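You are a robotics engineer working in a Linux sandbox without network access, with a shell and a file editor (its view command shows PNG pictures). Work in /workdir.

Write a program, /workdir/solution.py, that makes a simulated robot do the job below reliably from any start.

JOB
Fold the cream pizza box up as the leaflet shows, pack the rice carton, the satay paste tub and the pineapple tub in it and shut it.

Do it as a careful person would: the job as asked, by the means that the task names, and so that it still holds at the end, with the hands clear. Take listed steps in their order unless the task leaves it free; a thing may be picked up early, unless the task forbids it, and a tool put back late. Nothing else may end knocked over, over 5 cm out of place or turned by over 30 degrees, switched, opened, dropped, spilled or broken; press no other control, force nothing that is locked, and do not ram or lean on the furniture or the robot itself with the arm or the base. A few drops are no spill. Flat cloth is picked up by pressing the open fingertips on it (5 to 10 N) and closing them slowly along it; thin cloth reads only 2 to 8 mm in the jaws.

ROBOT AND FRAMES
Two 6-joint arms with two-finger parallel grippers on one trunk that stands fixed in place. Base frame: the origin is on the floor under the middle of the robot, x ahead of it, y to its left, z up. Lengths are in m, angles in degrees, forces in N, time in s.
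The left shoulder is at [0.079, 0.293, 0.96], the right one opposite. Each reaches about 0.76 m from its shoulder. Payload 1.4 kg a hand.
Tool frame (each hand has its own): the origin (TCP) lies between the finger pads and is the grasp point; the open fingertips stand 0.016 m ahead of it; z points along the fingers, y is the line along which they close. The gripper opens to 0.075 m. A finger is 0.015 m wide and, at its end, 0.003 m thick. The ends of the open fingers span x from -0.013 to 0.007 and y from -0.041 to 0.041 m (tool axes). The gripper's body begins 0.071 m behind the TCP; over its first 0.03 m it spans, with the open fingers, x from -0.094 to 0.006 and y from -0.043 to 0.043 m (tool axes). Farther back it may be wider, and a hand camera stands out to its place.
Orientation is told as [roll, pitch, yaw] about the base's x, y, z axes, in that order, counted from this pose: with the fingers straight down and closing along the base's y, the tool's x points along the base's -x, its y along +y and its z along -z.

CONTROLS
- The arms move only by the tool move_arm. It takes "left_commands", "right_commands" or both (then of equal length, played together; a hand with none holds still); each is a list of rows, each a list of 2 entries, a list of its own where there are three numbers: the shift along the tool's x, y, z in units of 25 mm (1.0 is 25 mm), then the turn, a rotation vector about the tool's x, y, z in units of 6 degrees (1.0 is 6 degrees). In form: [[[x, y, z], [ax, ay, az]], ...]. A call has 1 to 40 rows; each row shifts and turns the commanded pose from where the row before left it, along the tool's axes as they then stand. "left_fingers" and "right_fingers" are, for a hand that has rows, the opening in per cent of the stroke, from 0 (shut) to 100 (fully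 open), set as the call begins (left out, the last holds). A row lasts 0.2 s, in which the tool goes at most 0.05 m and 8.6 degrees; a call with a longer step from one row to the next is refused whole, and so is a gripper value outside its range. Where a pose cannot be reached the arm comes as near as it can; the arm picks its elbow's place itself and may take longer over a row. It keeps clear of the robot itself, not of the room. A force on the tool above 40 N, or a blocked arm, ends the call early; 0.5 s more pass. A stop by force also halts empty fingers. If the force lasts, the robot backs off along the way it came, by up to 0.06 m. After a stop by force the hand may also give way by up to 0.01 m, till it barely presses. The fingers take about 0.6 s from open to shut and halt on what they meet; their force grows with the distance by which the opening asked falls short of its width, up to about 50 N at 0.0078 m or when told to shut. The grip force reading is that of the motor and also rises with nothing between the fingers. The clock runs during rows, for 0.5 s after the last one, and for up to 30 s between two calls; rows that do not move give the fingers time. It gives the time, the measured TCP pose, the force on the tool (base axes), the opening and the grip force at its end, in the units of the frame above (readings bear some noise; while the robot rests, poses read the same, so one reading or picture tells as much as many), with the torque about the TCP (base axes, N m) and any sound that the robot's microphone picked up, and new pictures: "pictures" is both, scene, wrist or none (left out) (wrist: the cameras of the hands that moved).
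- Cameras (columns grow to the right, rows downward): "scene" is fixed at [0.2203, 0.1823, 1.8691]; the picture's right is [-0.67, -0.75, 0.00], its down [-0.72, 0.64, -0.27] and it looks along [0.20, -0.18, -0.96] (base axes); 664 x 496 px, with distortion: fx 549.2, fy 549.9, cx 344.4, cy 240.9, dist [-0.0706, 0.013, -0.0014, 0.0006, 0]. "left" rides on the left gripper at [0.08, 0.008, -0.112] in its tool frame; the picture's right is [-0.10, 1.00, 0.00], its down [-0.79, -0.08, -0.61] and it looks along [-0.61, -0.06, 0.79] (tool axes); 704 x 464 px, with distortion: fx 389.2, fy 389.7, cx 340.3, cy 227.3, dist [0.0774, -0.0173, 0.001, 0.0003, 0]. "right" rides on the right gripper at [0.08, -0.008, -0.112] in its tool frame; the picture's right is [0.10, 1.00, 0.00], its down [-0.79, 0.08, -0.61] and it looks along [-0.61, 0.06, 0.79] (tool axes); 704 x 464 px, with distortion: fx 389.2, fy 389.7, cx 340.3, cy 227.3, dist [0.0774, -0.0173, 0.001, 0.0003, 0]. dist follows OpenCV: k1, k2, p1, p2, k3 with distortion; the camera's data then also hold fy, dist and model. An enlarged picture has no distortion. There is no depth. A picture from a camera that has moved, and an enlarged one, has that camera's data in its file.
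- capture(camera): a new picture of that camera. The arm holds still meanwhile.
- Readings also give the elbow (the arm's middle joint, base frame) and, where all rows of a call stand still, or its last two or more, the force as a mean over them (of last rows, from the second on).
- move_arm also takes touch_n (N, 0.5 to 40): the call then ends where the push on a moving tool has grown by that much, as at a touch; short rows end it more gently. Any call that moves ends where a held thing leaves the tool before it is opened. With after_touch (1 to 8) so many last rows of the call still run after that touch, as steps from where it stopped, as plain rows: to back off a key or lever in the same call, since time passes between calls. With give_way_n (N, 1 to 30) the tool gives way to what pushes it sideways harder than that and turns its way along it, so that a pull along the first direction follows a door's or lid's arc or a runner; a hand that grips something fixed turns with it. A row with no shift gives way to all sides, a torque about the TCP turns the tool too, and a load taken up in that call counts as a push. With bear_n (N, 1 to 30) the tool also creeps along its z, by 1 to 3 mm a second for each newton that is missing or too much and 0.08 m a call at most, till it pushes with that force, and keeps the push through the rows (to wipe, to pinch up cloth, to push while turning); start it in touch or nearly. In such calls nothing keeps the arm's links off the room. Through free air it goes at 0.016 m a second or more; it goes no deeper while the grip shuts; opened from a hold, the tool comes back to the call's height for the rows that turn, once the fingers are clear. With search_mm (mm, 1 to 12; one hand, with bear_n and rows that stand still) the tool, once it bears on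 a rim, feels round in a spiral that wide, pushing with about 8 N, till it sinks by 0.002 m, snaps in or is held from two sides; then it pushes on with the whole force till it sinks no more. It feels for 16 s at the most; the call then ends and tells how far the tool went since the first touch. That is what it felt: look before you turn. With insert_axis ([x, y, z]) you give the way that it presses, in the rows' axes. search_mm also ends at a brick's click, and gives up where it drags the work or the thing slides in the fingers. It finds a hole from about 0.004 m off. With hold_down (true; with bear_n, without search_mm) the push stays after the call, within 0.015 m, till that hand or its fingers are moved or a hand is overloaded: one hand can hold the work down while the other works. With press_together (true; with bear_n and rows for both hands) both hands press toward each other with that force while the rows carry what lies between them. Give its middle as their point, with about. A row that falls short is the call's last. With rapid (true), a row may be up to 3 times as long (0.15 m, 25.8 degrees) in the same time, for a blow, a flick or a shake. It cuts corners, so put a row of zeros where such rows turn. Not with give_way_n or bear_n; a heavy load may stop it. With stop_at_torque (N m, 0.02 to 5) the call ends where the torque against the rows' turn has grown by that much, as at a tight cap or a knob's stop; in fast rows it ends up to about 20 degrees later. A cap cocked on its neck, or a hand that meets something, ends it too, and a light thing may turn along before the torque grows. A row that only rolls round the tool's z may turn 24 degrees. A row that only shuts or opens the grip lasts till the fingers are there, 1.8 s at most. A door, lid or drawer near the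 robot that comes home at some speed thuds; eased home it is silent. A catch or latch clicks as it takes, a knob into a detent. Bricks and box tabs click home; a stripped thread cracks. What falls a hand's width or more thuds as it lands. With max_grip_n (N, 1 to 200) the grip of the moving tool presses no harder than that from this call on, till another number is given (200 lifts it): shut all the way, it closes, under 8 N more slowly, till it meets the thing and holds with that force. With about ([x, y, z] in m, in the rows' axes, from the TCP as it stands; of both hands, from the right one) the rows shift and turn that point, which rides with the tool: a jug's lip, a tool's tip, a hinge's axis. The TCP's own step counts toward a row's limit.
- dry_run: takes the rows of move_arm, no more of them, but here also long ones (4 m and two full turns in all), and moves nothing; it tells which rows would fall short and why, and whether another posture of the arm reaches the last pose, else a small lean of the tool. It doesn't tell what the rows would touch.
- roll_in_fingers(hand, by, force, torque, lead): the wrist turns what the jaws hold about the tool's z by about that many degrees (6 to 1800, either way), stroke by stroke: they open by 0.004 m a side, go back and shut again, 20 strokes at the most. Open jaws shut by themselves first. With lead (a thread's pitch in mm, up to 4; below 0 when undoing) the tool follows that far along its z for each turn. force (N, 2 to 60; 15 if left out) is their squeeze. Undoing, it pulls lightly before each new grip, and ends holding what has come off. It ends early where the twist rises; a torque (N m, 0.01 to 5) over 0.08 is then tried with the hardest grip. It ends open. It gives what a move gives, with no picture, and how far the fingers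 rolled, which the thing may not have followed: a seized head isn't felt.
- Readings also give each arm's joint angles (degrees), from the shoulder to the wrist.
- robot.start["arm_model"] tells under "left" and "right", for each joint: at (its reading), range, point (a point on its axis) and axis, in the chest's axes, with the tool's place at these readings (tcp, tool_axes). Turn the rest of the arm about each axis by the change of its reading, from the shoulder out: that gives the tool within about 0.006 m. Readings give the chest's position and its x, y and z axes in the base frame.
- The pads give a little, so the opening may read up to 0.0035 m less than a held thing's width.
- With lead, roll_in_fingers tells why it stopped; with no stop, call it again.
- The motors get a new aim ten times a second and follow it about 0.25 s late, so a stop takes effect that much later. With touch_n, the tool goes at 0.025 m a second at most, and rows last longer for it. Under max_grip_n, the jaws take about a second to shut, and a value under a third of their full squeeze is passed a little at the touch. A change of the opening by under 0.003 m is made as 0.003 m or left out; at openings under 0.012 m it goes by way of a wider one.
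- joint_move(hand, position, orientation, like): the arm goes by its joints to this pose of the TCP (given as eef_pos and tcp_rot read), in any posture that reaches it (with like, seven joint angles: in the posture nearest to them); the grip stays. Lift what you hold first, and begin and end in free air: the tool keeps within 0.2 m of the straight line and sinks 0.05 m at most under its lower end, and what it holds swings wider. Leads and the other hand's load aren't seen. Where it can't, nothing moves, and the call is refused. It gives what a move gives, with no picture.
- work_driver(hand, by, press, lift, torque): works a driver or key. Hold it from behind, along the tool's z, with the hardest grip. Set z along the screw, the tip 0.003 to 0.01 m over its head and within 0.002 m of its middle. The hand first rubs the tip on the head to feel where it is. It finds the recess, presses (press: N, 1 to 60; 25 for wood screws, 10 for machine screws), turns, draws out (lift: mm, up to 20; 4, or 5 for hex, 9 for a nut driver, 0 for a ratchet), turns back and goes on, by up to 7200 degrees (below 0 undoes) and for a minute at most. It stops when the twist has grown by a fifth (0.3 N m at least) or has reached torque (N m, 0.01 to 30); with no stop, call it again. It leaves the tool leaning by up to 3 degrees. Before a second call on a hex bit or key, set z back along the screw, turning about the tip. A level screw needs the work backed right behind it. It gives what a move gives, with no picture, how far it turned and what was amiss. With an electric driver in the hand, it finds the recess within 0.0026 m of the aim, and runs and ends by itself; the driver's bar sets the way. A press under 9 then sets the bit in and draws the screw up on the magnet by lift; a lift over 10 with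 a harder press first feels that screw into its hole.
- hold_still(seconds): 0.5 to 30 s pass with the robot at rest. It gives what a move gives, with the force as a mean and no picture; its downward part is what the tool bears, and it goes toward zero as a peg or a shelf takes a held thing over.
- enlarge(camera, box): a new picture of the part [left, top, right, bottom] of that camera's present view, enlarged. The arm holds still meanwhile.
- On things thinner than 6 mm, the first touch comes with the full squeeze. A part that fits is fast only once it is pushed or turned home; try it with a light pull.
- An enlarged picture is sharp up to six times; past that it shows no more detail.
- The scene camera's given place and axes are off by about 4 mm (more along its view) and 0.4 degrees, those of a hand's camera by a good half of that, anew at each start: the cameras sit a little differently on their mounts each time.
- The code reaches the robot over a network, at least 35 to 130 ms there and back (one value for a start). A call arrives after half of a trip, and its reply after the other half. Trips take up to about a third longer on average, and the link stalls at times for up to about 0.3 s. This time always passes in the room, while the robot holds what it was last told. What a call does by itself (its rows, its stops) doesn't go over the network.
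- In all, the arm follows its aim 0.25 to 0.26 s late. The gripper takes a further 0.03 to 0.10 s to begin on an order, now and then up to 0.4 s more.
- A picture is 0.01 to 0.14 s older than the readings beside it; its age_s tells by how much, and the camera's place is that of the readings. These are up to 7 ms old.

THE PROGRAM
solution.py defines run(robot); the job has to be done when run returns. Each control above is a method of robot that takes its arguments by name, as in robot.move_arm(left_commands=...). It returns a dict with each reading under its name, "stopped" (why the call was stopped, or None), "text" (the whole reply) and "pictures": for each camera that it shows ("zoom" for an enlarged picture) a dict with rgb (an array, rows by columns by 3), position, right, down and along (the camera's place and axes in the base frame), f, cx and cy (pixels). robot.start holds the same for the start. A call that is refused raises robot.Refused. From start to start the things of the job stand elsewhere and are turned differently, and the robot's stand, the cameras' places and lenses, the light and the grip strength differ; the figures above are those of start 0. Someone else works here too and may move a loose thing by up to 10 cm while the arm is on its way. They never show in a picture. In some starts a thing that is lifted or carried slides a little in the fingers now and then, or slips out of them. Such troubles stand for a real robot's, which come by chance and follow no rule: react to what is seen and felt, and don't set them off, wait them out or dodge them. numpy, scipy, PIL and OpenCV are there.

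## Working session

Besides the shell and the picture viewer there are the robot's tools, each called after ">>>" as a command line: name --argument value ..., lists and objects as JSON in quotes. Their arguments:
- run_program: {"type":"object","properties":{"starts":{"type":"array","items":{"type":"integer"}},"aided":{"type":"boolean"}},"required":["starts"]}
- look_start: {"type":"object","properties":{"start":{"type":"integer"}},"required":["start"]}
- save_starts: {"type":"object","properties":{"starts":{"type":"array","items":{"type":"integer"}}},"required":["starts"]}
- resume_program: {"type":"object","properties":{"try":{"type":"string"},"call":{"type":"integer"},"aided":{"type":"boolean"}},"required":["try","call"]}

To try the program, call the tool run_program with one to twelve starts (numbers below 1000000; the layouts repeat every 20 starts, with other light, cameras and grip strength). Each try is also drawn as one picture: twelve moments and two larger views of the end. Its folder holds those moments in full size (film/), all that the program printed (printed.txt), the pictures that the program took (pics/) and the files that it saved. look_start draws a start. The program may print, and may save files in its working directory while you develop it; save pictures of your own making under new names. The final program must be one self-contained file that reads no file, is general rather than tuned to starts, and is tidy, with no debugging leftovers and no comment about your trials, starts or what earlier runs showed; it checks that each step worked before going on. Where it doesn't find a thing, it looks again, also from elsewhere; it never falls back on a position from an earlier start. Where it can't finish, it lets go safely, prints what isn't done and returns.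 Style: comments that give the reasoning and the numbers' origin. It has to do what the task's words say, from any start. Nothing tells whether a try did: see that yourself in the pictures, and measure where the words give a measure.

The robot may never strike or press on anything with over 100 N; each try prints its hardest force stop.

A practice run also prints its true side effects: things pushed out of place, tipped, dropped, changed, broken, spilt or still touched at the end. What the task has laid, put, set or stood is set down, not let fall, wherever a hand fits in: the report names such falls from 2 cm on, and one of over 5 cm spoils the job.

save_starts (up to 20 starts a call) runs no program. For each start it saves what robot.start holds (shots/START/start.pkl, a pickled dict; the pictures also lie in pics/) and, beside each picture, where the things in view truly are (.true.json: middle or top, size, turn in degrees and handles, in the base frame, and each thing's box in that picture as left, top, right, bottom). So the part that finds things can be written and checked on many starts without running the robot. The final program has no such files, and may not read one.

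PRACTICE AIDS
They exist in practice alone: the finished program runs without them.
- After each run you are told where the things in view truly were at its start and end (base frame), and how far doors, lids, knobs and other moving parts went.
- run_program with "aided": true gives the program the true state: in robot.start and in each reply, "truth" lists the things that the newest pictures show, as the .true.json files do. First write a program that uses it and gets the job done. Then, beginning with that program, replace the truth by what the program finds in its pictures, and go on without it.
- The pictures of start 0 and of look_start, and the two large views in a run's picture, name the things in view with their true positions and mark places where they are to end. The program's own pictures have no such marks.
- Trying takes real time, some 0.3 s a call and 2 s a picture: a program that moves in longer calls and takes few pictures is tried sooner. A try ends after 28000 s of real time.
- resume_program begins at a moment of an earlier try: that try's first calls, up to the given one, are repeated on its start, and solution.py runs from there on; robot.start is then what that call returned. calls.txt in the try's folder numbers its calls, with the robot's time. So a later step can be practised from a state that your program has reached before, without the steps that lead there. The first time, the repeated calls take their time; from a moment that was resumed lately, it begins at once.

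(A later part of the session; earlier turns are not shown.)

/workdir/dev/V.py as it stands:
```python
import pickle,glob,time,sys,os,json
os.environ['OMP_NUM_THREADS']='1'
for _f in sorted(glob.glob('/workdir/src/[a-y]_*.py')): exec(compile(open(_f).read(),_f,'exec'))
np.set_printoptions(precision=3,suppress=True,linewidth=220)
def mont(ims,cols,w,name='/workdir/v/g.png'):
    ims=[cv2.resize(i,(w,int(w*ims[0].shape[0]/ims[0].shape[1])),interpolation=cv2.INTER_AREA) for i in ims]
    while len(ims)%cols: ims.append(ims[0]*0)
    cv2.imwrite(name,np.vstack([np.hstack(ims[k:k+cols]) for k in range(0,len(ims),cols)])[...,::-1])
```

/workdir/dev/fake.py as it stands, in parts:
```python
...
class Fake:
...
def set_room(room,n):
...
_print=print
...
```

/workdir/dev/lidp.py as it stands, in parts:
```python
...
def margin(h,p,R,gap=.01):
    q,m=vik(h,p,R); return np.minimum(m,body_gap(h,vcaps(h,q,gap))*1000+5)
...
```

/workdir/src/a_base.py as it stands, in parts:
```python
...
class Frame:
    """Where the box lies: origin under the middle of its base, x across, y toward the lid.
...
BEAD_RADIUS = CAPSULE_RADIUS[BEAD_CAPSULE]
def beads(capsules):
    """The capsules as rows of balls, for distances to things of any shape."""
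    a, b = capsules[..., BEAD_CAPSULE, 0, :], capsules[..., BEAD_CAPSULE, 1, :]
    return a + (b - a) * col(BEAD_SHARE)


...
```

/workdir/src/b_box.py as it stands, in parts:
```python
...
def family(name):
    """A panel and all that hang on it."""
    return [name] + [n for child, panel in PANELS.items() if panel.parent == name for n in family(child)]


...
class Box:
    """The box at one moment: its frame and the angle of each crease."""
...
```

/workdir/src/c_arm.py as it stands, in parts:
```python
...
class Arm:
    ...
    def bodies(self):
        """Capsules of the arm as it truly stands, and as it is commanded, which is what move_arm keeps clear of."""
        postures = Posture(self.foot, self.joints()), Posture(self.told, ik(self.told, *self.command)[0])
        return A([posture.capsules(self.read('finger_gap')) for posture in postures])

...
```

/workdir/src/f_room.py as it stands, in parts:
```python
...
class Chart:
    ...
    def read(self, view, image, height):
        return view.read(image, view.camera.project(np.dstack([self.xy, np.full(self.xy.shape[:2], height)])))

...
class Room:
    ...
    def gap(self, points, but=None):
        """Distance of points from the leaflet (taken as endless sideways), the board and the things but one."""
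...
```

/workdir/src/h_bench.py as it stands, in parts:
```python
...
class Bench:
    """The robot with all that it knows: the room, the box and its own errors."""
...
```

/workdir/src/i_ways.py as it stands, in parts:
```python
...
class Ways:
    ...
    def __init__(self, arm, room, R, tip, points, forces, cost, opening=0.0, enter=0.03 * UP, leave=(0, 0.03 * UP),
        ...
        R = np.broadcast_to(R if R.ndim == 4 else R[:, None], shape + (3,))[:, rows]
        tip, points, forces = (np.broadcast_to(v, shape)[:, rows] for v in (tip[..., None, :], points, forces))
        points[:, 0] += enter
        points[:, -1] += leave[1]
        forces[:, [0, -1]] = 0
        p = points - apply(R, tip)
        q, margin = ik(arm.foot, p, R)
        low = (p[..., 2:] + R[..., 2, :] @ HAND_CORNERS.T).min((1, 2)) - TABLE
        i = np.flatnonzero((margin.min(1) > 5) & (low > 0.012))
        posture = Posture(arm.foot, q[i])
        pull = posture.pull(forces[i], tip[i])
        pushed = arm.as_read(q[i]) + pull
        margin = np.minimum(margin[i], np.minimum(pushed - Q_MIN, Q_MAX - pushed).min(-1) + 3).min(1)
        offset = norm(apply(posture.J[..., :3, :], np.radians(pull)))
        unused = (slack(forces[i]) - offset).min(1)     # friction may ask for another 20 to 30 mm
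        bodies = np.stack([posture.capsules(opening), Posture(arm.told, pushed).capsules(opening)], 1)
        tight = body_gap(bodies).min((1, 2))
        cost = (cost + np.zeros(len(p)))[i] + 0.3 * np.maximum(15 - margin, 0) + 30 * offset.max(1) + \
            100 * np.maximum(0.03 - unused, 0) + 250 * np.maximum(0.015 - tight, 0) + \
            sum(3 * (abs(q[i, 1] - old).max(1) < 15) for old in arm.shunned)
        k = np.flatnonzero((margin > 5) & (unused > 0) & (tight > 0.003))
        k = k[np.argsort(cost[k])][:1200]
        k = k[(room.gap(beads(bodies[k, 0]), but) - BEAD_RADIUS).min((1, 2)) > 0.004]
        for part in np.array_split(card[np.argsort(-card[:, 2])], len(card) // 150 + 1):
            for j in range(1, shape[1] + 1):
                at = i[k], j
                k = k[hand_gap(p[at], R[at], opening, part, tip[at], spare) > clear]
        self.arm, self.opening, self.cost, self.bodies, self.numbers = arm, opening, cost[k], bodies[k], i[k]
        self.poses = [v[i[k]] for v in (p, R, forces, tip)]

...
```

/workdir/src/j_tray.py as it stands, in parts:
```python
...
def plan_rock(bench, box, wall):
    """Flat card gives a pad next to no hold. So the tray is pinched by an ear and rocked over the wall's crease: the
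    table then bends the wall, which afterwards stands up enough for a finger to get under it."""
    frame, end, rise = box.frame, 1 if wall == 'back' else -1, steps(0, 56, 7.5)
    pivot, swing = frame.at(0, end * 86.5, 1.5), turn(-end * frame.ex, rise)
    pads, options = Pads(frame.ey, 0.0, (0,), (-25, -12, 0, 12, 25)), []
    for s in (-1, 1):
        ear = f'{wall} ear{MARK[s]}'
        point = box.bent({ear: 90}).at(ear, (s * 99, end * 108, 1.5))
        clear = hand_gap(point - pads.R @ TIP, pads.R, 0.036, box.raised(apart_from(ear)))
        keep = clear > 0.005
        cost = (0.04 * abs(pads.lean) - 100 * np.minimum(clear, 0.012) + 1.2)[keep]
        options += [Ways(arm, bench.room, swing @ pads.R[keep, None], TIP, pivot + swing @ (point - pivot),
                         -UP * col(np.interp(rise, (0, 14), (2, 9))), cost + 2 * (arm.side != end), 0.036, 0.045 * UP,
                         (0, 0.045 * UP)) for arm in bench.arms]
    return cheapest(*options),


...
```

```bash
cd /workdir; cat > /tmp/d2.py <<'E'
import sys; sys.argv=sys.argv[:1]
exec(open('/workdir/dev/fake.py').read())
src=open('/workdir/src/i_ways.py').read()
src=src.replace("        i = np.flatnonzero((margin.min(1) > 5)","        _print(arm.name,'ik',margin.min(1).round(),'low',(low*1000).round())\n        i = np.flatnonzero((margin.min(1) > 5)")
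src=src.replace("        k = k[np.argsort(cost[k])][:1200]","        _print('    margin',margin.round(),'unused',(unused*1000).round(),'tight',(tight*1000).round(),'room',((room.gap(beads(bodies[:, 0]), but) - BEAD_RADIUS).min((1, 2))*1000).round() if len(bodies) else 0)\n        k = k[np.argsort(cost[k])][:1200]")
exec(src)
LOG=[]; r=Fake(6); b=Bench(r); b.n=6; set_room(b.room,6)
ang={k:88. for k in family('side-')+family('side+')}
for pl in ((.37,.243,3),(.39,.255,3)):
    b.box=Box(Frame(*pl),ang)
    try: _print(pl,plan_rock(b,b.box,'front')[0].cost)
    except NoWay as e: _print(pl,e)
E
python3 /tmp/d2.py; cat /tmp/t7.txt
```

```text
left ik [-17.  -6.   5.  17.] low [ 9. 21. 20. 16.]
    margin [ 5. 17.] unused [47. 52.] tight [ 15. -12.] room [-4.  3.]
right ik [-21.  -9.   3.  15.] low [ 9. 21. 20. 16.]
    margin [15.] unused [6.] tight [-12.] room [22.]
left ik [-34. -36. -39. -43.] low [ 9. 21. 20. 16.]
    margin [] unused [] tight [] room 0
right ik [ -9. -15. -30. -46.] low [ 9. 21. 20. 16.]
    margin [] unused [] tight [] room 0
(0.37, 0.243, 3) no posture reaches
left ik [-20.  -6.   7.  20.] low [ 9. 21. 20. 16.]
    margin [ 7. 20.] unused [48. 53.] tight [34.  3.] room [-2.  5.]
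right ik [-29. -17.  -5.   7.] low [ 9. 21. 20. 16.]
    margin [7.] unused [4.] tight [-4.] room [26.]
left ik [-37. -39. -42. -45.] low [ 9. 21. 20. 16.]
    margin [] unused [] tight [] room 0
right ik [-10. -24. -38. -54.] low [ 9. 21. 20. 16.]
    margin [] unused [] tight [] room 0
(0.39, 0.255, 3) 7.763366206828895
```

```bash
cd /workdir; sed -i 's/pads, options = Pads(frame.ey, 0.0, (0,), (-25, -12, 0, 12, 25)), \[\]/pads, options = Pads(frame.ey, 0.0, (0,), (-12, -6, 0, 6, 12, 18, 25, 32)), []/' src/j_tray.py; cat dev/mv.py; cat dev/hook.py | head -150; cat /tmp/t7.txt
```

```text
exec(open('/workdir/dev/R.py').read())
import sys
np.set_printoptions(precision=1,suppress=True,linewidth=200)
r=Run(sys.argv[1]); a,b=int(sys.argv[2]),int(sys.argv[3])
B=unplain([v for v in r.recs if v['kind']=='view' and v['call']<=a and v['truth']][-1]['truth']); F=B.frame
for m in r.recs:
    if m['kind']=='move' and a<=m['call']<=b:
        for n in m['poses']:
            d=m['arms'][n]; R=m['poses'][n][-1][1]
            print(m['call'],m['tag'].split('/',2)[-1][-30:],n[0],len(m['poses'][n]),'aim',F.local(d['aim']),'now',F.local(d['now']),'F',d['force']@F.R,'ft',d['ft']@F.R,'gap',round(float(d['gap'])*1000),'z',(R[:,2]@F.R*10).round(1),'x',(R[:,0]@F.R*10).round(1))


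# ================================================================ development hook
import pickle,builtins,time,inspect,traceback,io,zlib,base64,resource
TRUTH_NAME={'side-':'left side','side+':'right side','front':'front wall','top':'wall top','inner':'inner wall','back':'back wall','lid':'lid','flap':'lid flap',
 'front ear-':'left front ear','front ear+':'right front ear','back ear-':'left back ear','back ear+':'right back ear','wing-':'left lid wing','wing+':'right lid wing'}
SHORT={'side-':'s-','side+':'s+','front':'F','top':'T','inner':'I','back':'B','lid':'L','flap':'fl','front ear-':'fe-','front ear+':'fe+','back ear-':'be-','back ear+':'be+','wing-':'w-','wing+':'w+'}
np.set_printoptions(precision=3,suppress=True,linewidth=220)
def log(*a):
    with open('log.txt','a') as f: builtins.print(f'[{H.calls} {H.t:.0f}]',*a,file=f)
def print(*a): builtins.print(*a); log('!!',*a)
def where(): return '/'.join(f.function for f in inspect.stack(0)[::-1] if f.filename==inspect.currentframe().f_code.co_filename and f.function not in ('<lambda>','insist','bend_to','_play','move','run','_run','where','call','g','do_job','<listcomp>'))
class Hook:
    def __init__(s): s.calls=0; s.t=0; s.T={}; s.stamp={}; s.gauge=(np.eye(3),np.zeros(3)); s.stage=0; s.nviews=0; s.jump={}
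    def note(s,r):
        s.t=r.get('t',s.t); t=r.get('truth')
        if t:
            for x in (t['things'] if isinstance(t,dict) else t): s.T[x['name']]=x; s.stamp[x['name']]=s.calls
H=Hook()
class Proxy:
    def __init__(s,robot): s._r=robot; s.start=robot.start; s.Refused=robot.Refused; H.note(robot.start)
    def __getattr__(s,name):
        f=getattr(s._r,name)
        def call(**k):
            H.calls+=1
            r=f(**k); H.note(r)
            odd=[l for l in r.get('text','').splitlines() if l.startswith('heard') or 'short by' in l or 'out of reach' in l]
            if r.get('stopped') or odd: log('   ~',where(),r.get('stopped'),[o[:150] for o in odd])
            return r
        return call
def true_frame():
    b=H.T.get('cream pizza box')
    if not b: return None
    c,yaw,tilt=A(b['centre']),b['yaw'],b['tilt']
    P={n:A(H.T['cream pizza box '+TRUTH_NAME[n]]['pivot']) for n in ('side-','side+','front','back') if H.stamp.get('cream pizza box '+TRUTH_NAME[n],-9)>=H.stamp['cream pizza box']-0}
    if len(P)==4:
        u,v=P['side+']-P['side-'],P['back']-P['front']; y2=np.degrees(np.arctan2(u[1]-v[0],u[0]+v[1])); yaw+=np.clip((y2-yaw+180)%360-180,-.5,.5)
        tilt=np.degrees(np.arcsin(v[2]/norm(v))) if abs(v[2])>.0011 else 0
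    F=Frame(0,0,yaw,tilt); return Frame(*(c-F.at(0,0,1.5))[:2],yaw,tilt)
def gauged(F):
    R,o=H.gauge; return Frame(*(R@A([*F.place[:2],0])+o)[:2],F.place[2]+np.degrees(np.arctan2(R[1,0],R[0,0])),F.place[3])
def true_box():
    F=true_frame()
    return F and Box(gauged(F),{n:H.T.get('cream pizza box '+t,{}).get('now',0) for n,t in TRUTH_NAME.items()})
def true_item(name):
    t=H.T.get(name); return t and gauged(Frame(*t['centre'][:2],t['yaw']))
def show(box): return f"{box.frame.place} "+' '.join(f'{SHORT[n]}{box[n]:.0f}' for n in CREASES if abs(box[n])>=1.5)
def plain(box): return box and (box.frame.place,dict(box.angles))
def record(d):
    with open('rec.pkl','ab') as f: pickle.dump(d,f)
_take=Bench.take
def take(self,arm=None,of=None):
    v=_take(self,arm,of); v.call=H.calls; c=v.camera
    record(dict(kind='view',call=H.calls,name=arm.name if arm else 'scene' if of is None else 'zoom',lens={k:x for k,x in c.picture.items() if k!='rgb'},position=c.position,R=c.R,open=zlib.compress(np.packbits(v.open).tobytes()),tint=v.tint,tag=where(),box=plain(self.box),truth=plain(true_box()),q=v.shot.q,
        items={i.name:(true_item(i.name).place,H.T[i.name]['foot_top_z'],H.T[i.name]['tilt'],H.stamp[i.name]) for i in self.room.items if i.name in H.T}))
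    return v
Bench.take=take
_play=Rig._play
def play(self,poses,options):
    first={a.name:a.command for a in self.arms}; tag=where()
    try: return _play(self,poses,options)
    finally:
        call=H.calls; film=None
        if FILM and not tag.endswith('/go') and 'settle' not in tag and (FILM==1 or any(w in tag for w in FILM.split(','))):
            self.robot.capture(camera='scene'); film=plain(true_box()); B=true_box()
            log('     .',tag.split('/')[-1],*[f'{a.name[0]} aim {B.frame.local(a.aim.point).round()} now {B.frame.local(a.now().point).round()} F {(a.read("ft_force")@B.frame.R).round()}' for a in poses],show(B))
        record(dict(kind='move',call=call,tag=tag,first=first,poses={a.name:w for a,w in poses.items()},options=options,text=self.reply['text'] if 'short' in self.reply['text'] or self.reply['stopped'] else '',film=film,
            arms={a.name:dict(aim=a.aim.point,force=a.aim.force,now=a.now().point,q=a.joints(),ft=a.read('ft_force'),gap=a.read('finger_gap'),trim=a.trim) for a in self.arms}))
Rig._play=play
_cal=Bench.calibrate
def calibrate(self,count,rough):
    views=_cal(self,count,rough); F,G=true_frame(),self.box.frame
    if F:
        R=turn(UP,G.place[2]-F.place[2]); H.gauge=R,G.origin-R@F.origin
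    log('calibrated',len(self.sightings),'blank',G.place,'true',F and F.place); record(dict(kind='cal',call=H.calls,errors=[self.left.errors,self.right.errors,self.scene_errors],gauge=H.gauge,box=plain(self.box)))
    return views
Bench.calibrate=calibrate
_room=Bench.find_room
def find_room(self,views):
    _room(self,views); r=self.room; log('room edge',r.edge.place,'leaflet',r.leaflet.place,'board',r.board.place,[i.frame and i.frame.place for i in r.items],'true',[true_item(i.name) and true_item(i.name).place for i in r.items])
Bench.find_room=find_room
_spot=Bench.spot
def spot(self,item,view,*a):
    ok=_spot(self,item,view,*a); t=true_item(item.name); log('  spot',item.name,ok,item.frame and item.frame.place,'true',t and t.place,H.T.get(item.name,{}).get('foot_top_z'),H.T.get(item.name,{}).get('tilt'))
    if CHEAT and t: item.frame=t; return True
    return ok
Bench.spot=spot
_track=Bench.track
def track(self,views,box,doubts):
    T=true_box(); record(dict(kind='track',call=H.calls,views=[v.call for v in views],box=plain(box),doubts=doubts,truth=plain(T),tag=where(),held=bool(self.grip),stamp={n:H.stamp.get('cream pizza box '+t,-1) for n,t in TRUTH_NAME.items()}))
    if CHEAT: log('  true',show(T)); return T
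    t0=time.process_time(); got=_track(self,views,box,doubts)
    if T:
        d=got.frame.place-T.frame.place
        log('  true',show(T),f'| err {d[0]*1000:.1f} {d[1]*1000:.1f} {d[2]:.1f} {d[3]:.1f}',' '.join(f'{SHORT[n]}{got[n]-T[n]:+.0f}' for n in CREASES if abs(got[n]-T[n])>=3),f'cpu {time.process_time()-t0:.1f}')
    else: log('  seen',show(got))
    return got
Bench.track=track
_confirm=Bench.confirm
def confirm(self,arm):
    n=H.calls; before=self.box
    try: _confirm(self,arm)
    finally:
        T=true_box(); d=T and norm(T.frame.at(block((-80,80),(-80,80),(0,)))-before.frame.at(block((-80,80),(-80,80),(0,)))).max()
        record(dict(kind='confirm',call=H.calls,views=list(range(n+1,H.calls+1)),box=plain(before),truth=plain(T),tag=where()))
        if T and d>.004: log('  confirm: truly off by',round(d*1000))
    if CHEAT and T and d>.006: raise Moved('the box has been moved')
Bench.confirm=confirm
_find=Bench.find
def find(self,item):
    log('  find',item.name)
    if not CHEAT: return _find(self,item)
    self.take(); item.frame=true_item(item.name); item.foot=H.T[item.name]['foot_top_z'][0]
Bench.find=find
class Pk(pickle.Pickler):
    def persistent_id(s,o):
        if isinstance(o,type) and globals().get(o.__name__) is o: return ('c',o.__name__)
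        if isinstance(o,Proxy): return ('robot',)
        if isinstance(o,np.ndarray) and o.ndim==3 and o.dtype==np.uint8: return ('rgb',o.shape)
class Un(pickle.Unpickler):
    def persistent_load(s,i): return globals()[i[1]] if i[0]=='c' else s.robot if i[0]=='robot' else np.broadcast_to(np.uint8(0),i[1])
def save(bench):
    f=io.BytesIO(); Pk(f).dump((bench,H.__dict__)); record(dict(kind='state',call=H.calls,data=zlib.compress(f.getvalue())))
def timed(name):
    f=globals()[name]
    def g(bench,*a,**k):
        if name not in ('slide','carry','back_off','take_tray','let_go'): save(bench)
        return f(bench,*a,**k)
    globals()[name]=g
for nm in 'slide tip_blank raise_side fold_ear rock_tray curl_front lock_front raise_lid fold_wing fold_flap carry fetch pack park shut back_off take_tray let_go'.split(): timed(nm)
def run(robot):
    robot=Proxy(robot); t0=time.time()
    if STATE:
        u=Un(io.BytesIO(zlib.decompress(base64.b64decode(STATE)))); u.robot=robot; bench,h=u.load(); H.__dict__.update(h); bench.rig.reply=robot.start; bench.__dict__.setdefault('guesses',[]); [a.__dict__.setdefault(k,[]) for a in bench.arms for k in ('used','shunned')]
    else: bench=Bench(robot)
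    try:
        for H.stage in range(H.stage,min(len(STAGES),UNTIL)):
            save(bench); log('STAGE',STAGES[H.stage].__name__); STAGES[H.stage](bench)
    except Exception:
        log(traceback.format_exc()[-1500:])
    log('END real',round(time.time()-t0),'cpu',round(time.process_time()),'mem',resource.getrusage(0).ru_maxrss//1000,'true',true_box() and show(true_box()))
Counter({(1, 'ok', True): 53, (2, 'ok', True): 50, (0, 'ok', True): 47, (0, 'ok', False): 34, (2, 'miss', False): 31, (1, 'miss', False): 27, (0, 'miss', False): 17, (1, 'swap', False): 15, (2, 'miss', True): 15, (1, 'ok', False): 4, (2, 'ok', False): 4, (0, 'miss', True): 2, (1, 'FALSE', False): 1})
['094_start4:757 1 FALSE s0.55 d169 v0.0', '094_start4:801 2 miss s0.20 d236 v1.0', '094_start4:820 2 miss s0.19 d61 v1.0', '094_start5:36 0 miss s0.37 d14 v1.0', '094_start5:36 2 miss s0.25 d88 v1.0', '094_start5:39 2 miss s0.40 d254 v1.0', '094_start5:42 0 miss s0.48 d12 v1.0', '094_start5:42 2 miss s0.26 d86 v1.0', '094_start5:46 2 miss s0.17 d126 v1.0', '094_start7:1102 2 miss s-0.00 d189 v1.0', '094_start7:1166 2 miss s0.04 d64 v1.0', '094_start10:759 2 miss s0.46 d72 v1.0', '094_start10:847 2 miss s-0.00 d189 v1.0', '094_start12:738 2 miss s0.28 d75 v1.0', '094_start12:781 2 miss s0.26 d117 v1.0', '094_start12:800 2 miss s0.34 d72 v1.0', '094_start14:688 2 miss s0.04 d75 v1.0', '094_start14:753 2 miss s0.03 d63 v1.0']
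[[ 0.57  0.72  0.82  0.85]
 [ 0.27  1.44  5.49 10.43]]
[[0.68 0.77 0.87 0.91]
 [0.28 0.7  1.78 7.84]]
[[0.62 0.74 0.86 0.93]
 [0.8  1.13 3.06 8.31]]
```

```bash
cd /workdir; (for n in 6 7 8 9 10 11 12 13 14 15 16 17 18 19 4; do python3 dev/fake.py $n | tail -3 | cut -c1-1200; done > /tmp/fk_b.txt 2>&1 &); grep -E 'curl_front|lock_front' runs/094_start{0,4,10}/log.txt | cut -c1-100; python3 dev/mv.py 094_start0 546 612 | grep -v '/go' | cut -c1-200
```

```text
runs/094_start0/log.txt:[546 848] curl_front mem 295
runs/094_start0/log.txt:[573 894] curl_front mem 295
runs/094_start0/log.txt:[612 946] curl_front mem 295
runs/094_start0/log.txt:[638 984] curl_front mem 295
runs/094_start0/log.txt:[665 1024] lock_front mem 295
runs/094_start0/log.txt:[700 1062] lock_front mem 295
runs/094_start0/log.txt:[735 1104] lock_front mem 295
runs/094_start0/log.txt:[752 1137] lock_front mem 295
runs/094_start0/log.txt:    insist(bench, 'locking the front wall', lambda: lock_front(bench), lambd
runs/094_start4/log.txt:[508 777] curl_front mem 297
runs/094_start4/log.txt:[548 838] lock_front mem 297
runs/094_start4/log.txt:[589 895]    ~ fold_tray/lock_front/seat_inner_wall/grip/push/play None ['he
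runs/094_start10/log.txt:[492 744] curl_front mem 302
runs/094_start10/log.txt:[537 799] lock_front mem 302
runs/094_start10/log.txt:[572 836]    ~ fold_tray/lock_front/seat_inner_wall/grip/push/play stopped 
runs/094_start10/log.txt:[582 853]    ~ fold_tray/lock_front/seat_inner_wall/grip/push/play None ['h
550 held_down/play l 1 aim [-1.4 29.3 11.2] now [-1.7 27.9 13.1] F [0. 0. 0.] ft [-0.5 -0.9  0. ] gap 0 z [ 0.2 -5.  -8.7] x [-8.8  4.  -2.5]
551 held_down/settle/play l 1 aim [-1.4 29.3 11.2] now [-0.3 28.4 12.8] F [0. 0. 0.] ft [ 0.3 -0.2  0.9] gap 0 z [ 0.2 -5.  -8.7] x [-8.8  4.1 -2.5]
552 held_down/settle/play l 1 aim [-1.4 29.3 11.2] now [-2.4 29.  10.6] F [0. 0. 0.] ft [-1.1  0.7  1. ] gap 0 z [ 0.2 -4.9 -8.7] x [-8.8  4.1 -2.5]
553 held_down/play l 6 aim [-1.4 29.3  3.2] now [-2.8 31.1  4.6] F [ 0.  0. -5.] ft [ 0.3 -0.3  7.1] gap 0 z [ 0.  -4.6 -8.9] x [-8.8  4.2 -2.2]
554 held_down/play l 3 aim [-1.4 29.3  3.2] now [-3.7 30.1  3.1] F [  0.  -2. -14.] ft [-0.8  2.3 17. ] gap 0 z [-0.2 -4.2 -9.1] x [-8.8  4.4 -1.9]
557 play r 1 aim [ -41.2 -192.2   32.4] now [ -41.4 -189.5   33.5] F [0. 0. 0.] ft [-0.6 -1.   0.5] gap 0 z [ 4.7  4.2 -7.8] x [-8.8  1.5 -4.5]
558 settle/play r 1 aim [ -41.2 -192.2   32.4] now [ -41.  -191.4   32.6] F [0. 0. 0.] ft [-0.5 -0.6  0.1] gap 0 z [ 4.7  4.2 -7.8] x [-8.8  1.5 -4.5]
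559 settle/play r 1 aim [ -41.2 -192.2   32.4] now [ -43.  -192.3   31. ] F [0. 0. 0.] ft [-2.2 -2.2  0.5] gap 0 z [ 4.7  4.1 -7.8] x [-8.8  1.5 -4.5]
560 play r 31 aim [ -41.3 -112.9   84. ] now [ -37.8 -101.7   89.4] F [-0.  3.  1.] ft [-0.8 -2.6 -0.4] gap 0 z [ 5.   2.1 -8.4] x [-8.6  0.4 -5.1]
561 lead/push/play r 2 aim [-41.3 -83.1  84. ] now [-37.6 -74.   88.9] F [-0.  3.  0.] ft [-2.3 -5.5  0.3] gap 0 z [ 4.9  0.9 -8.7] x [-8.7 -0.3 -5. ]
562 lead/push/play r 1 aim [-41.3 -83.1  84. ] now [-37.8 -73.9  89.3] F [-0.  3.  0.] ft [-1.  -3.1  0.6] gap 0 z [ 4.9  0.9 -8.7] x [-8.7 -0.3 -5. ]
563 lead/push/play r 1 aim [-41.3 -83.1  84. ] now [-37.8 -73.9  89.3] F [-0.  3.  0.] ft [-0.3 -3.3  0.6] gap 0 z [ 4.9  0.9 -8.7] x [-8.7 -0.3 -5. ]
565 play r 10 aim [ -41.3 -112.9  105. ] now [ -42.8 -120.2   96.5] F [0. 0. 0.] ft [ 1.  -0.1 -1.1] gap 0 z [ 4.8  0.  -8.8] x [-8.8 -0.5 -4.8]
566 held_down/play l 6 aim [-1.4 29.3 33.2] now [-4.3 30.8 27.9] F [0. 0. 0.] ft [-3.4 -0.3  0.5] gap 0 z [ 0.1 -4.9 -8.7] x [-8.8  4.1 -2.5]
577 held_down/play l 1 aim [-38.9  37.6  10.8] now [-39.3  35.7  12.6] F [0. 0. 0.] ft [-1.2  0.1  1.4] gap 0 z [ 0.1 -2.6 -9.7] x [-10.   -0.   -0.1]
578 held_down/settle/play l 1 aim [-38.9  37.6  10.8] now [-38.   37.2  11.5] F [0. 0. 0.] ft [ 0.3 -0.6  0.6] gap 0 z [ 0.1 -2.6 -9.7] x [-10.    0.   -0.2]
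579 held_down/settle/play l 1 aim [-38.9  37.6  10.8] now [-39.   37.5  10.4] F [0. 0. 0.] ft [-0.3  0.3  0.3] gap 0 z [ 0.1 -2.6 -9.7] x [-10.    0.   -0.1]
580 held_down/play l 5 aim [-38.9  37.6   2.8] now [-37.7  39.3   3.1] F [ 0.  0. -5.] ft [-1.3 -0.9  6.3] gap 0 z [ 0.1 -2.3 -9.7] x [-10.    0.1  -0.1]
581 held_down/play l 2 aim [-38.9  37.6   2.8] now [-38.5  38.1   2.1] F [ -0.1  -2.  -14. ] ft [-0.   2.5 16.3] gap 0 z [-0.1 -2.1 -9.8] x [-10.    0.2   0. ]
584 play r 1 aim [ -52.  -161.8   60.3] now [ -51.6 -161.4   61.3] F [0. 0. 0.] ft [0.5 0.3 0.7] gap 0 z [ 4.9  3.9 -7.8] x [-8.7  1.8 -4.5]
585 settle/play r 1 aim [ -52.  -161.8   60.3] now [ -50.5 -162.    60.9] F [0. 0. 0.] ft [-0.   0.7  0.4] gap 0 z [ 4.9  3.9 -7.8] x [-8.7  1.8 -4.6]
586 settle/play r 1 aim [ -52.  -161.8   60.3] now [ -51.6 -161.    60.2] F [0. 0. 0.] ft [ 0.3  0.6 -0.8] gap 0 z [ 4.9  3.9 -7.8] x [-8.7  1.8 -4.5]
587 play r 22 aim [ -49.7 -103.9   84. ] now [-46.9 -87.1  95.6] F [0.1 3.  1. ] ft [-1.5 -2.1 -0.8] gap 0 z [ 5.1  2.9 -8.1] x [-8.6  1.1 -5. ]
588 lead/push/play r 2 aim [-48.5 -74.2  84. ] now [-45.6 -61.7  93.1] F [ 0.1  3.  -0. ] ft [-2.3 -4.4  0.3] gap 0 z [ 5.   1.6 -8.5] x [-8.7  0.5 -4.9]
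589 lead/push/play r 1 aim [-48.5 -74.2  84. ] now [-46.7 -65.   89.8] F [ 0.1  3.  -0. ] ft [0.6 0.3 1.3] gap 0 z [ 4.8  1.3 -8.7] x [-8.7  0.4 -4.8]
590 lead/push/play r 1 aim [-48.5 -74.2  84. ] now [-48.5 -69.8  86.4] F [ 0.1  3.  -0. ] ft [ 0.2 -0.5  1.9] gap 0 z [ 4.8  1.1 -8.7] x [-8.8  0.3 -4.8]
591 lead/push/play r 1 aim [-47.9 -59.6  80.4] now [-48.6 -63.6  78.7] F [ 0.2  4.  -1. ] ft [-4.1 -5.9  2.3] gap 0 z [ 4.7  1.2 -8.7] x [-8.8  0.3 -4.7]
592 lead/push/play r 1 aim [-47.9 -59.6  80.4] now [-48.5 -63.   79.2] F [ 0.2  4.  -1. ] ft [-0.6 -2.9  2. ] gap 0 z [ 4.7  1.3 -8.7] x [-8.8  0.3 -4.7]
593 lead/push/play r 1 aim [-47.9 -59.6  80.4] now [-48.6 -62.4  78.8] F [ 0.2  4.  -1. ] ft [-1.7 -4.1  2.1] gap 0 z [ 4.8  1.4 -8.7] x [-8.8  0.4 -4.8]
594 lead/push/play r 1 aim [-47.4 -48.3  75.8] now [-48.1 -49.9  73.5] F [ 0.2  4.5 -2. ] ft [-1.8 -5.7  3. ] gap 0 z [ 4.7  1.5 -8.7] x [-8.8  0.4 -4.7]
595 lead/push/play r 2 aim [-47.2 -41.9  67.5] now [-48.2 -43.2  66.9] F [ 0.1  3.5 -4. ] ft [-1.2 -2.8  3.3] gap 0 z [ 4.5  1.1 -8.9] x [-8.9  0.2 -4.5]
596 lead/push/play r 2 aim [-47.2 -42.4  58.3] now [-48.2 -43.1  58.2] F [ 0.  1. -6.] ft [1.5 2.5 6.3] gap 0 z [ 4.2  0.2 -9.1] x [-9.1 -0.1 -4.2]
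597 lead/push/play r 2 aim [-47.4 -47.6  49.8] now [-46.9 -45.5  55.3] F [-0. -1. -7.] ft [-1.1 -0.6 12.2] gap 0 z [ 4.  -0.4 -9.2] x [-9.2 -0.4 -4. ]
598 lead/push/play r 1 aim [-47.4 -47.6  49.8] now [-46.9 -45.5  55.5] F [-0. -1. -7.] ft [-0.2  1.3  9.9] gap 0 z [ 4.  -0.4 -9.2] x [-9.2 -0.4 -4. ]
599 lead/push/play r 1 aim [-47.4 -47.6  49.8] now [-46.9 -45.5  55.4] F [-0. -1. -7.] ft [-0.7  1.6  9.8] gap 0 z [ 4.  -0.4 -9.2] x [-9.2 -0.4 -4. ]
600 lead/push/play r 2 aim [-47.5 -51.2  40.2] now [-47.3 -45.8  53.7] F [-0.1 -2.  -8. ] ft [-1.5  3.1 12.7] gap 0 z [ 3.8 -0.8 -9.2] x [-9.2 -0.5 -3.8]
601 lead/push/play r 1 aim [-47.5 -51.2  40.2] now [-47.7 -46.1  53.4] F [-0.1 -2.  -8. ] ft [-1.3  2.  11.5] gap 0 z [ 3.8 -0.8 -9.2] x [-9.2 -0.5 -3.8]
602 lead/push/play r 1 aim [-47.5 -51.2  40.2] now [-47.6 -46.2  53.3] F [-0.1 -2.  -8. ] ft [-1.8  1.9 12.5] gap 0 z [ 3.8 -0.8 -9.2] x [-9.2 -0.5 -3.8]
604 play r 12 aim [ -49.7 -103.9  105. ] now [ -51.7 -105.1   97.7] F [0. 0. 0.] ft [-0.1 -0.3 -0.8] gap 0 z [ 4.8  0.8 -8.7] x [-8.8  0.2 -4.8]
605 held_down/play l 5 aim [-38.9  37.6  32.8] now [-41.8  37.7  28.2] F [0. 0. 0.] ft [-0.2 -0.1 -2.1] gap 0 z [ 0.1 -2.6 -9.7] x [-10.    0.   -0.1]
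```

```bash
cd /workdir; for s in 0 4 10 12 14 7; do echo $s; awk '/curl_front/{f=1; print prev} /rock_tray back/{f=0} f&&/true/{print} /true/{prev=$0}' runs/094_start$s/log.txt | cut -c1-170 | head -9; done;  python3 dev/mv.py 094_start4 508 545 | grep -v '/go' | grep ' r ' | cut -c1-200
```

```text
0
[546 848]   true [0.423 0.181 4.378 0.   ] F27 B2 L-2 s-79 fe-89 be-91 s+76 fe+91 be+91 | err -1.3 -0.8 0.1 0.1  cpu 1.1
[549 855]   true [0.423 0.181 4.633 0.   ] F27 B2 L-2 s-79 fe-89 be-91 s+76 fe+91 be+91 | err -0.1 -3.3 -0.4 -0.4  cpu 0.6
[573 894]   true [0.419 0.187 2.378 0.   ] F52 B2 s-79 fe-90 be-91 s+76 fe+92 be+91 | err -1.6 -0.2 -0.3 -0.1 F-3 T+6 w-+3 cpu 2.0
[573 894]   true [0.419 0.187 2.378 0.   ] F52 B2 s-79 fe-90 be-91 s+76 fe+92 be+91 | err -1.6 -0.2 -0.3 -0.1 F-3 T+6 w-+3 cpu 2.0
[576 900]   true [0.419 0.187 1.912 0.   ] F52 B2 s-79 fe-90 be-91 s+76 fe+92 be+91 | err -0.9 -1.4 0.0 -0.0 T+5 fl-3 cpu 0.5
[612 946]   true [0.419 0.187 2.378 0.   ] F57 T32 I2 B2 s-74 fe-90 be-91 s+74 fe+92 be+90 | err -1.6 -0.6 -0.4 -0.2 F-4 T+5 cpu 1.8
[612 946]   true [0.419 0.187 2.378 0.   ] F57 T32 I2 B2 s-74 fe-90 be-91 s+74 fe+92 be+90 | err -1.6 -0.6 -0.4 -0.2 F-4 T+5 cpu 1.8
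[616 953]   true [0.419 0.187 2.083 0.   ] F57 T32 I2 B2 s-74 fe-90 be-91 s+74 fe+92 be+90 | err -1.1 -3.8 -0.2 -0.6 T+4 fl-3 cpu 0.6
[638 984]   true [0.419 0.186 2.378 0.   ] F57 T32 I2 B2 s-75 fe-90 be-91 s+75 fe+92 be+90 | err 2.4 -0.4 -0.5 -0.3 I+4 cpu 1.7
4
[508 777]   true [0.371 0.118 0.676 0.   ] F27 s-88 fe-81 be-89 s+76 fe+86 be+91 | err 0.1 0.4 0.5 0.3  cpu 0.9
[512 787]   true [0.371 0.118 0.676 0.   ] F27 s-88 fe-81 be-89 s+76 fe+86 be+91 | err -1.1 -0.4 0.4 -0.1  cpu 0.6
[548 838]   true [0.37  0.118 0.642 0.   ] F51 T54 I2 s-90 fe-87 be-89 s+82 fe+87 be+91 | err 1.0 0.5 0.4 -0.4  cpu 1.4
[553 852]   true [0.37  0.118 0.642 0.   ] F51 T54 I2 s-90 fe-87 be-89 s+82 fe+87 be+91 | err 0.1 -0.5 0.4 -0.2  cpu 0.5
[604 921]   true [0.37  0.118 0.506 0.   ] F89 T83 I96 s-90 fe-90 be-89 s+89 fe+90 be+91 | err 0.7 0.6 0.6 -0.3 T+6 I-8 fe-+4 fe+-4 cpu 1.3
10
[492 744]   true [0.373 0.112 0.729 0.   ] F27 B2 s-81 fe-79 be-89 s+76 fe+89 be+92 | err -0.1 -0.7 0.3 0.0 fl+3 cpu 1.0
[495 749]   true [0.373 0.112 0.729 0.   ] F27 B2 s-81 fe-79 be-89 s+76 fe+89 be+92 | err -1.5 -0.5 0.2 -0.3 fl+3 s++4 cpu 0.6
[537 799]   true [0.373 0.111 0.729 0.   ] F54 T54 I2 B2 s-90 fe-87 be-89 s+82 fe+90 be+92 | err -0.6 0.4 0.3 -0.7 fl+3 fe--10 cpu 1.7
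[541 804]   true [0.373 0.111 0.729 0.   ] F54 T54 I2 B2 s-90 fe-87 be-89 s+82 fe+90 be+92 | err -0.8 -0.1 0.3 -0.9 T+3 fe--15 s++4 cpu 0.5
[602 880]   true [0.373 0.111 0.9   0.   ] F89 T82 I97 B2 L-2 s-90 fe-90 be-89 s+89 fe+90 be+92 | err 0.3 0.7 0.5 -0.3 T+4 I-12 fl+3 fe+-3 cpu 1.0
12
[489 716]   true [0.38  0.129 2.243 0.   ] F27 B2 L-2 s-78 fe-87 be-86 s+74 fe+90 be+95 | err -0.3 -0.1 -0.1 0.1  cpu 1.1
[492 720]   true [0.38  0.129 2.243 0.   ] F27 B2 L-2 s-78 fe-87 be-86 s+74 fe+90 be+95 | err 0.2 -1.3 0.1 -0.0  cpu 0.7
[526 765]   true [0.379 0.129 2.245 0.   ] F53 T37 I2 B2 L-2 s-82 fe-88 be-86 s+80 fe+91 be+95 | err -1.1 0.0 -0.3 0.0 I+4 cpu 1.8
[530 771]   true [0.379 0.129 2.245 0.   ] F53 T37 I2 B2 L-2 s-82 fe-88 be-86 s+80 fe+91 be+95 | err 0.8 -0.3 0.0 -0.3 I+4 cpu 0.6
[582 835]   true [0.379 0.129 2.586 0.   ] F89 T83 I96 B2 L-2 s-89 fe-90 be-86 s+89 fe+90 be+95 | err 0.6 -1.7 -0.4 -0.1 T+9 I-5 fe--6 fe+-5 cpu 0.9
14
[438 676]   true [ 0.383  0.036 -0.693  0.   ] F27 B2 s-81 fe-89 be-90 s+76 fe+90 be+94 | err -0.2 -2.5 0.4 -0.2 fe--3 be-+3 cpu 0.9
[442 682]   true [ 0.383  0.036 -0.375  0.   ] F27 B2 s-81 fe-89 be-90 s+76 fe+90 be+94 | err -1.1 -1.1 0.0 -0.2 fe--3 cpu 0.6
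[475 726]   true [ 0.383  0.035 -0.373  0.   ] F53 T48 I2 B2 s-87 fe-92 be-90 s+83 fe+91 be+94 | err 0.7 -1.4 -0.1 -0.1 w--4 cpu 1.6
[479 732]   true [ 0.383  0.035 -0.373  0.   ] F53 T48 I2 B2 s-87 fe-92 be-90 s+83 fe+91 be+94 | err 0.3 -2.1 -0.1 -0.7  cpu 0.6
[531 797]   true [ 0.383  0.035 -0.204  0.   ] F89 T81 I98 B2 s-89 fe-90 be-90 s+89 fe+90 be+94 | err 0.7 -1.5 -0.1 -0.5 T+8 I-11 fe--7 be-+3 fe+-6 cpu 1.0
7
[716 1045]   true [0.404 0.209 1.417 0.   ] F27 s-90 fe-89 be-92 s+75 fe+84 be+92 | err -0.9 -0.3 0.7 0.2  cpu 1.0
[720 1053]   true [0.404 0.209 1.462 0.   ] F27 s-90 fe-89 be-92 s+75 fe+84 be+92 | err 0.0 -1.2 0.6 -0.2  cpu 0.6
[744 1091]   true [0.406 0.23  0.417 0.   ] F51 B2 s-89 fe-90 be-92 s+75 fe+85 be+92 | err -0.3 -0.7 1.1 -0.2  cpu 2.1
[744 1091]   true [0.406 0.23  0.417 0.   ] F51 B2 s-89 fe-90 be-92 s+75 fe+85 be+92 | err -0.3 -0.7 1.1 -0.2  cpu 2.1
[747 1098]   true [0.406 0.23  0.781 0.   ] F51 B2 s-89 fe-90 be-92 s+75 fe+85 be+92 | err 0.2 -2.3 0.4 -0.8  cpu 0.6
[771 1133]   true [ 0.407  0.248 -0.072  0.   ] F52 B2 s-89 fe-90 be-92 s+75 fe+85 be+92 | err -0.6 0.6 0.6 0.0 T+6 I-4 cpu 1.8
[771 1133]   true [ 0.407  0.248 -0.072  0.   ] F52 B2 s-89 fe-90 be-92 s+75 fe+85 be+92 | err -0.6 0.6 0.6 0.0 T+6 I-4 cpu 1.8
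[775 1145]   true [ 0.407  0.248 -0.072  0.   ] F52 B2 s-89 fe-90 be-92 s+75 fe+85 be+92 | err 0.3 -0.4 0.4 -0.3 T+6 I-4 cpu 0.7
[789 1170]   true [ 0.398  0.148 -0.242  0.   ] F48 L-2 s-89 fe-90 be-92 s+75 fe+84 be+92 | err 0.6 -0.8 0.4 -0.0 T+7 I-3 cpu 1.0
520 play r 1 aim [  -8.  -192.    30.7] now [  -8.5 -192.9   33.3] F [0. 0. 0.] ft [-0.7 -0.4  1.2] gap 0 z [ 0.   5.8 -8.2] x [-10.   0.  -0.]
521 settle/play r 1 aim [  -8.  -192.    30.7] now [  -9.6 -192.8   29.4] F [0. 0. 0.] ft [ 0.4 -0.3 -0.2] gap 0 z [ 0.   5.8 -8.2] x [-10.    0.1   0. ]
522 settle/play r 1 aim [  -8.  -192.    30.7] now [  -7.7 -191.7   30.9] F [0. 0. 0.] ft [ 1.4 -0.2  0. ] gap 0 z [ 0.1  5.8 -8.2] x [-10.    0.1  -0. ]
523 play r 30 aim [  -8.8 -112.1   83.9] now [  -7.8 -101.    88.1] F [-0.  3.  1.] ft [-1.8 -2.3 -0.9] gap 0 z [ 0.3  3.4 -9.4] x [-10.    0.1  -0.3]
524 lead/push/play r 2 aim [ -9.1 -82.4  84. ] now [ -8.  -75.1  87.9] F [-0.  3.  0.] ft [-3.1 -5.2  0. ] gap 0 z [ 0.3  2.1 -9.8] x [-10.    0.1  -0.3]
525 lead/push/play r 1 aim [ -9.1 -82.4  84. ] now [ -7.7 -76.5  86.1] F [-0.  3.  0.] ft [-0.7 -3.2  1.9] gap 0 z [ 0.3  1.9 -9.8] x [-10.    0.2  -0.3]
526 lead/push/play r 1 aim [ -9.1 -82.4  84. ] now [ -7.9 -77.9  85.4] F [-0.  3.  0.] ft [1.8 0.3 1.2] gap 0 z [ 0.3  1.7 -9.8] x [-10.    0.1  -0.3]
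527 lead/push/play r 1 aim [ -9.2 -67.7  80.5] now [ -8.6 -68.7  81.1] F [-0.  4. -1.] ft [-4.2 -6.1  2.2] gap 0 z [ 0.3  1.8 -9.8] x [-10.    0.1  -0.3]
528 lead/push/play r 1 aim [ -9.3 -56.4  76. ] now [ -9.1 -58.5  74.4] F [-0.   4.5 -2. ] ft [-1.8 -5.3  1. ] gap 0 z [ 0.3  1.8 -9.8] x [-10.    0.1  -0.3]
529 lead/push/play r 1 aim [ -9.4 -50.   67.8] now [ -9.1 -52.4  65.5] F [-0.   3.5 -4. ] ft [-2.3 -5.4  3.8] gap 0 z [ 0.2  1.4 -9.9] x [-10.    0.1  -0.2]
530 lead/push/play r 1 aim [ -9.4 -50.   67.8] now [ -9.4 -51.5  64.8] F [-0.   3.5 -4. ] ft [-0.2 -1.8  4.6] gap 0 z [ 0.2  1.5 -9.9] x [-10.    0.1  -0.1]
531 lead/push/play r 1 aim [ -9.4 -50.   67.8] now [ -9.1 -50.5  63.5] F [-0.   3.5 -4. ] ft [ 1.6 -1.2  2.7] gap 0 z [ 0.2  1.6 -9.9] x [-10.    0.1  -0.1]
532 lead/push/play r 2 aim [ -9.4 -50.4  58.6] now [ -8.4 -51.5  57.5] F [-0.  1. -6.] ft [0.8 2.  4.6] gap 0 z [ -0.    0.9 -10. ] x [-10.    0.1   0. ]
533 lead/push/play r 2 aim [ -9.3 -55.6  50. ] now [ -7.7 -59.2  45.8] F [ 0. -1. -7.] ft [2.2 2.8 4.9] gap 0 z [ -0.2   0.4 -10. ] x [-10.    0.1   0.2]
534 lead/push/play r 1 aim [ -9.3 -55.6  50. ] now [ -8.3 -59.7  45.5] F [ 0. -1. -7.] ft [-0.5  0.7  3.6] gap 0 z [ -0.3   0.5 -10. ] x [-10.    0.1   0.3]
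535 lead/push/play r 1 aim [ -9.3 -55.6  50. ] now [ -9.3 -59.   46.1] F [ 0. -1. -7.] ft [-1.6 -1.2  2.8] gap 0 z [ -0.3   0.6 -10. ] x [-10.    0.1   0.3]
536 lead/push/play r 1 aim [ -9.3 -59.1  40.4] now [ -8.6 -60.5  43.4] F [ 0. -2. -8.] ft [-1.5  0.1  5.1] gap 0 z [ -0.3   0.3 -10. ] x [-10.    0.1   0.3]
537 lead/push/play r 1 aim [ -9.3 -59.1  40.4] now [ -7.7 -59.6  43.7] F [ 0. -2. -8.] ft [3.1 5.7 7.3] gap 0 z [ -0.4   0.4 -10. ] x [-10.    0.1   0.4]
538 lead/push/play r 1 aim [ -9.3 -59.1  40.4] now [ -8.3 -59.6  42.9] F [ 0. -2. -8.] ft [0.9 2.8 8.9] gap 0 z [ -0.4   0.4 -10. ] x [-10.    0.1   0.4]
540 play r 10 aim [  -8.8 -112.1  104.9] now [  -9.1 -112.5   98.7] F [0. 0. 0.] ft [-2.3 -1.7 -1.2] gap 0 z [ 0.2  1.4 -9.9] x [-10.    0.2  -0.1]
```

```bash
cd /workdir; python3 dev/mv.py 094_start7 716 744 | grep -v '/go'  | cut -c1-200; for s in 0 4 10 12 14 7; do echo $s; dev/lg 094_start$s | grep -E 'raise_side|fold_ear' | grep -v '~' | cut -c1-150; done
```

```text
721 held_down/play l 1 aim [-1.6 54.7 11.6] now [-0.1 55.3 12.9] F [0. 0. 0.] ft [-0.3 -0.6  0.6] gap 0 z [ 0.5 -2.8 -9.6] x [-8.4  5.1 -1.9]
722 held_down/settle/play l 1 aim [-1.6 54.7 11.6] now [-0.6 54.8 13. ] F [0. 0. 0.] ft [-0.7 -0.5  0.5] gap 0 z [ 0.4 -2.8 -9.6] x [-8.4  5.1 -1.9]
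723 held_down/settle/play l 1 aim [-1.6 54.7 11.6] now [-0.6 54.9 12.2] F [0. 0. 0.] ft [0.2 0.1 0.3] gap 0 z [ 0.4 -2.7 -9.6] x [-8.4  5.2 -1.8]
724 held_down/play l 5 aim [-1.6 54.7  3.6] now [-1.4 55.   3.8] F [ 0.  0. -5.] ft [-0.4 -0.4  5.8] gap 0 z [ 0.3 -2.6 -9.6] x [-8.4  5.2 -1.7]
725 held_down/play l 2 aim [-1.6 54.7  3.6] now [-1.8 53.7  2.4] F [  0.  -2. -14.] ft [-0.5  1.3 13.8] gap 0 z [ 0.1 -2.7 -9.6] x [-8.3  5.3 -1.6]
728 play r 1 aim [ -38.7 -192.9   30.9] now [ -38.5 -192.8   33.1] F [0. 0. 0.] ft [-0.8  0.2  0.1] gap 0 z [ 4.6  5.6 -6.9] x [-8.9  2.9 -3.6]
729 settle/play r 1 aim [ -38.7 -192.9   30.9] now [ -38.1 -192.7   32.6] F [0. 0. 0.] ft [ 0.2 -0.5  0. ] gap 0 z [ 4.6  5.6 -6.9] x [-8.9  2.9 -3.6]
730 settle/play r 1 aim [ -38.7 -192.9   30.9] now [ -38.9 -193.2   30.5] F [0. 0. 0.] ft [-0.5  0.6  0.9] gap 0 z [ 4.5  5.6 -6.9] x [-8.9  2.9 -3.5]
731 play r 31 aim [ -39.6 -113.1   83.9] now [-36.3 -99.9  90.4] F [-0.  3.  1.] ft [-1.1 -3.1 -0.4] gap 0 z [ 4.7  3.8 -7.9] x [-8.8  2.  -4.3]
732 lead/push/play r 2 aim [-39.9 -83.3  84. ] now [-37.1 -73.8  90.1] F [-0.  3.  0.] ft [ 1.4 -0.1  0.3] gap 0 z [ 4.7  2.5 -8.5] x [-8.8  1.5 -4.4]
733 lead/push/play r 1 aim [-39.9 -83.3  84. ] now [-37.  -74.1  89.7] F [-0.  3.  0.] ft [ 0.5 -2.2  1.6] gap 0 z [ 4.7  2.5 -8.5] x [-8.8  1.5 -4.4]
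734 lead/push/play r 1 aim [-39.9 -83.3  84. ] now [-37.  -74.1  89.7] F [-0.  3.  0.] ft [-0.1 -2.3  2.1] gap 0 z [ 4.7  2.5 -8.5] x [-8.8  1.5 -4.4]
736 play r 10 aim [ -39.6 -113.1  104.9] now [ -40.8 -118.4   92.3] F [0. 0. 0.] ft [-0.1  0.8 -1.7] gap 0 z [ 4.6  1.7 -8.7] x [-8.9  1.2 -4.4]
737 held_down/play l 5 aim [-1.6 54.7 33.6] now [-4.4 53.9 29.5] F [0. 0. 0.] ft [ 0.4  0.9 -0.8] gap 0 z [ 0.4 -2.7 -9.6] x [-8.4  5.2 -1.8]
0
[194 381] raise_side 1  -> 428,183,3 s+82
[250 448] raise_side -1
[285 497] raise_side -1
[319 545] raise_side -1  -> 425,182,3 s-84 fe--3 be--3
[384 620] fold_ear front ear+  -> 425,182,3 s+76 fe+92
[417 665] fold_ear front ear-  -> 425,182,3 s-80 fe-90
[453 715] fold_ear back ear+  -> 425,182,3 be+91
[491 766] fold_ear back ear-  -> 425,182,3 be-91
4
[204 389] raise_side 1  -> 372,117,-1 s+82
[264 466] raise_side -1  -> 373,117,0 s-93 fe--39 be--40
[328 536] fold_ear front ear+  -> 373,117,0 s+78 fe+87
[367 587] fold_ear front ear-  -> 373,118,0 s-90 fe-78
[411 651] fold_ear back ear+  -> 373,118,0 be+91
[447 699] fold_ear back ear-  -> 373,118,0 be-89
10
[196 367] raise_side 1  -> 376,108,-2 s+81
[258 439] raise_side -1  -> 377,108,-1 s-92 fe--36 be--36
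[320 507] fold_ear front ear+  -> 376,108,-1 s+75 fe+90
[358 556] fold_ear front ear-  -> 377,109,-1 fe-79
[397 611] fold_ear back ear+  -> 376,109,-1 be+92
[433 658] fold_ear back ear-  -> 376,109,-1 s-81 be-89
12
[194 355] raise_side 1  -> 384,128,-0 s+80
[255 422] raise_side -1  -> 384,128,0 s-88 fe--17 be--17
[322 493] fold_ear front ear+  -> 384,128,1  -> 384,128,0 s+72 fe+91
[358 540] fold_ear front ear-  -> 384,128,0 s-84 fe-88
[395 586] fold_ear back ear+  -> 384,128,0 be+95
[431 633] fold_ear back ear-  -> 385,127,0 s-77 be-86
14
[152 301] raise_side 1  -> 385,37,-2 s+82
[212 379] raise_side -1  -> 386,36,-1 s-86 fe--14 be--14
[270 450] fold_ear front ear+  -> 385,36,-1 s+77 fe+91
[308 497] fold_ear front ear-  -> 385,37,-2 s-82 fe-92
[344 545] fold_ear back ear+  -> 385,37,-1 be+94
[381 594] fold_ear back ear-  -> 385,36,-1 be-91
7
[255 449] raise_side 1  -> 408,203,4 s+80
[312 515] raise_side -1  -> 408,203,5
[351 566] raise_side -1  -> 419,209,7 s-94 fe--42 be--42
[415 635] fold_ear front ear+
[497 753] fold_ear front ear-  -> 411,209,-10 s-89 fe-74
[537 810] fold_ear front ear-  -> 411,209,-10 fe-90
[569 852] fold_ear back ear+  -> 411,209,-10 be+93
[608 900] fold_ear back ear-  -> 411,209,-10 be-92
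```

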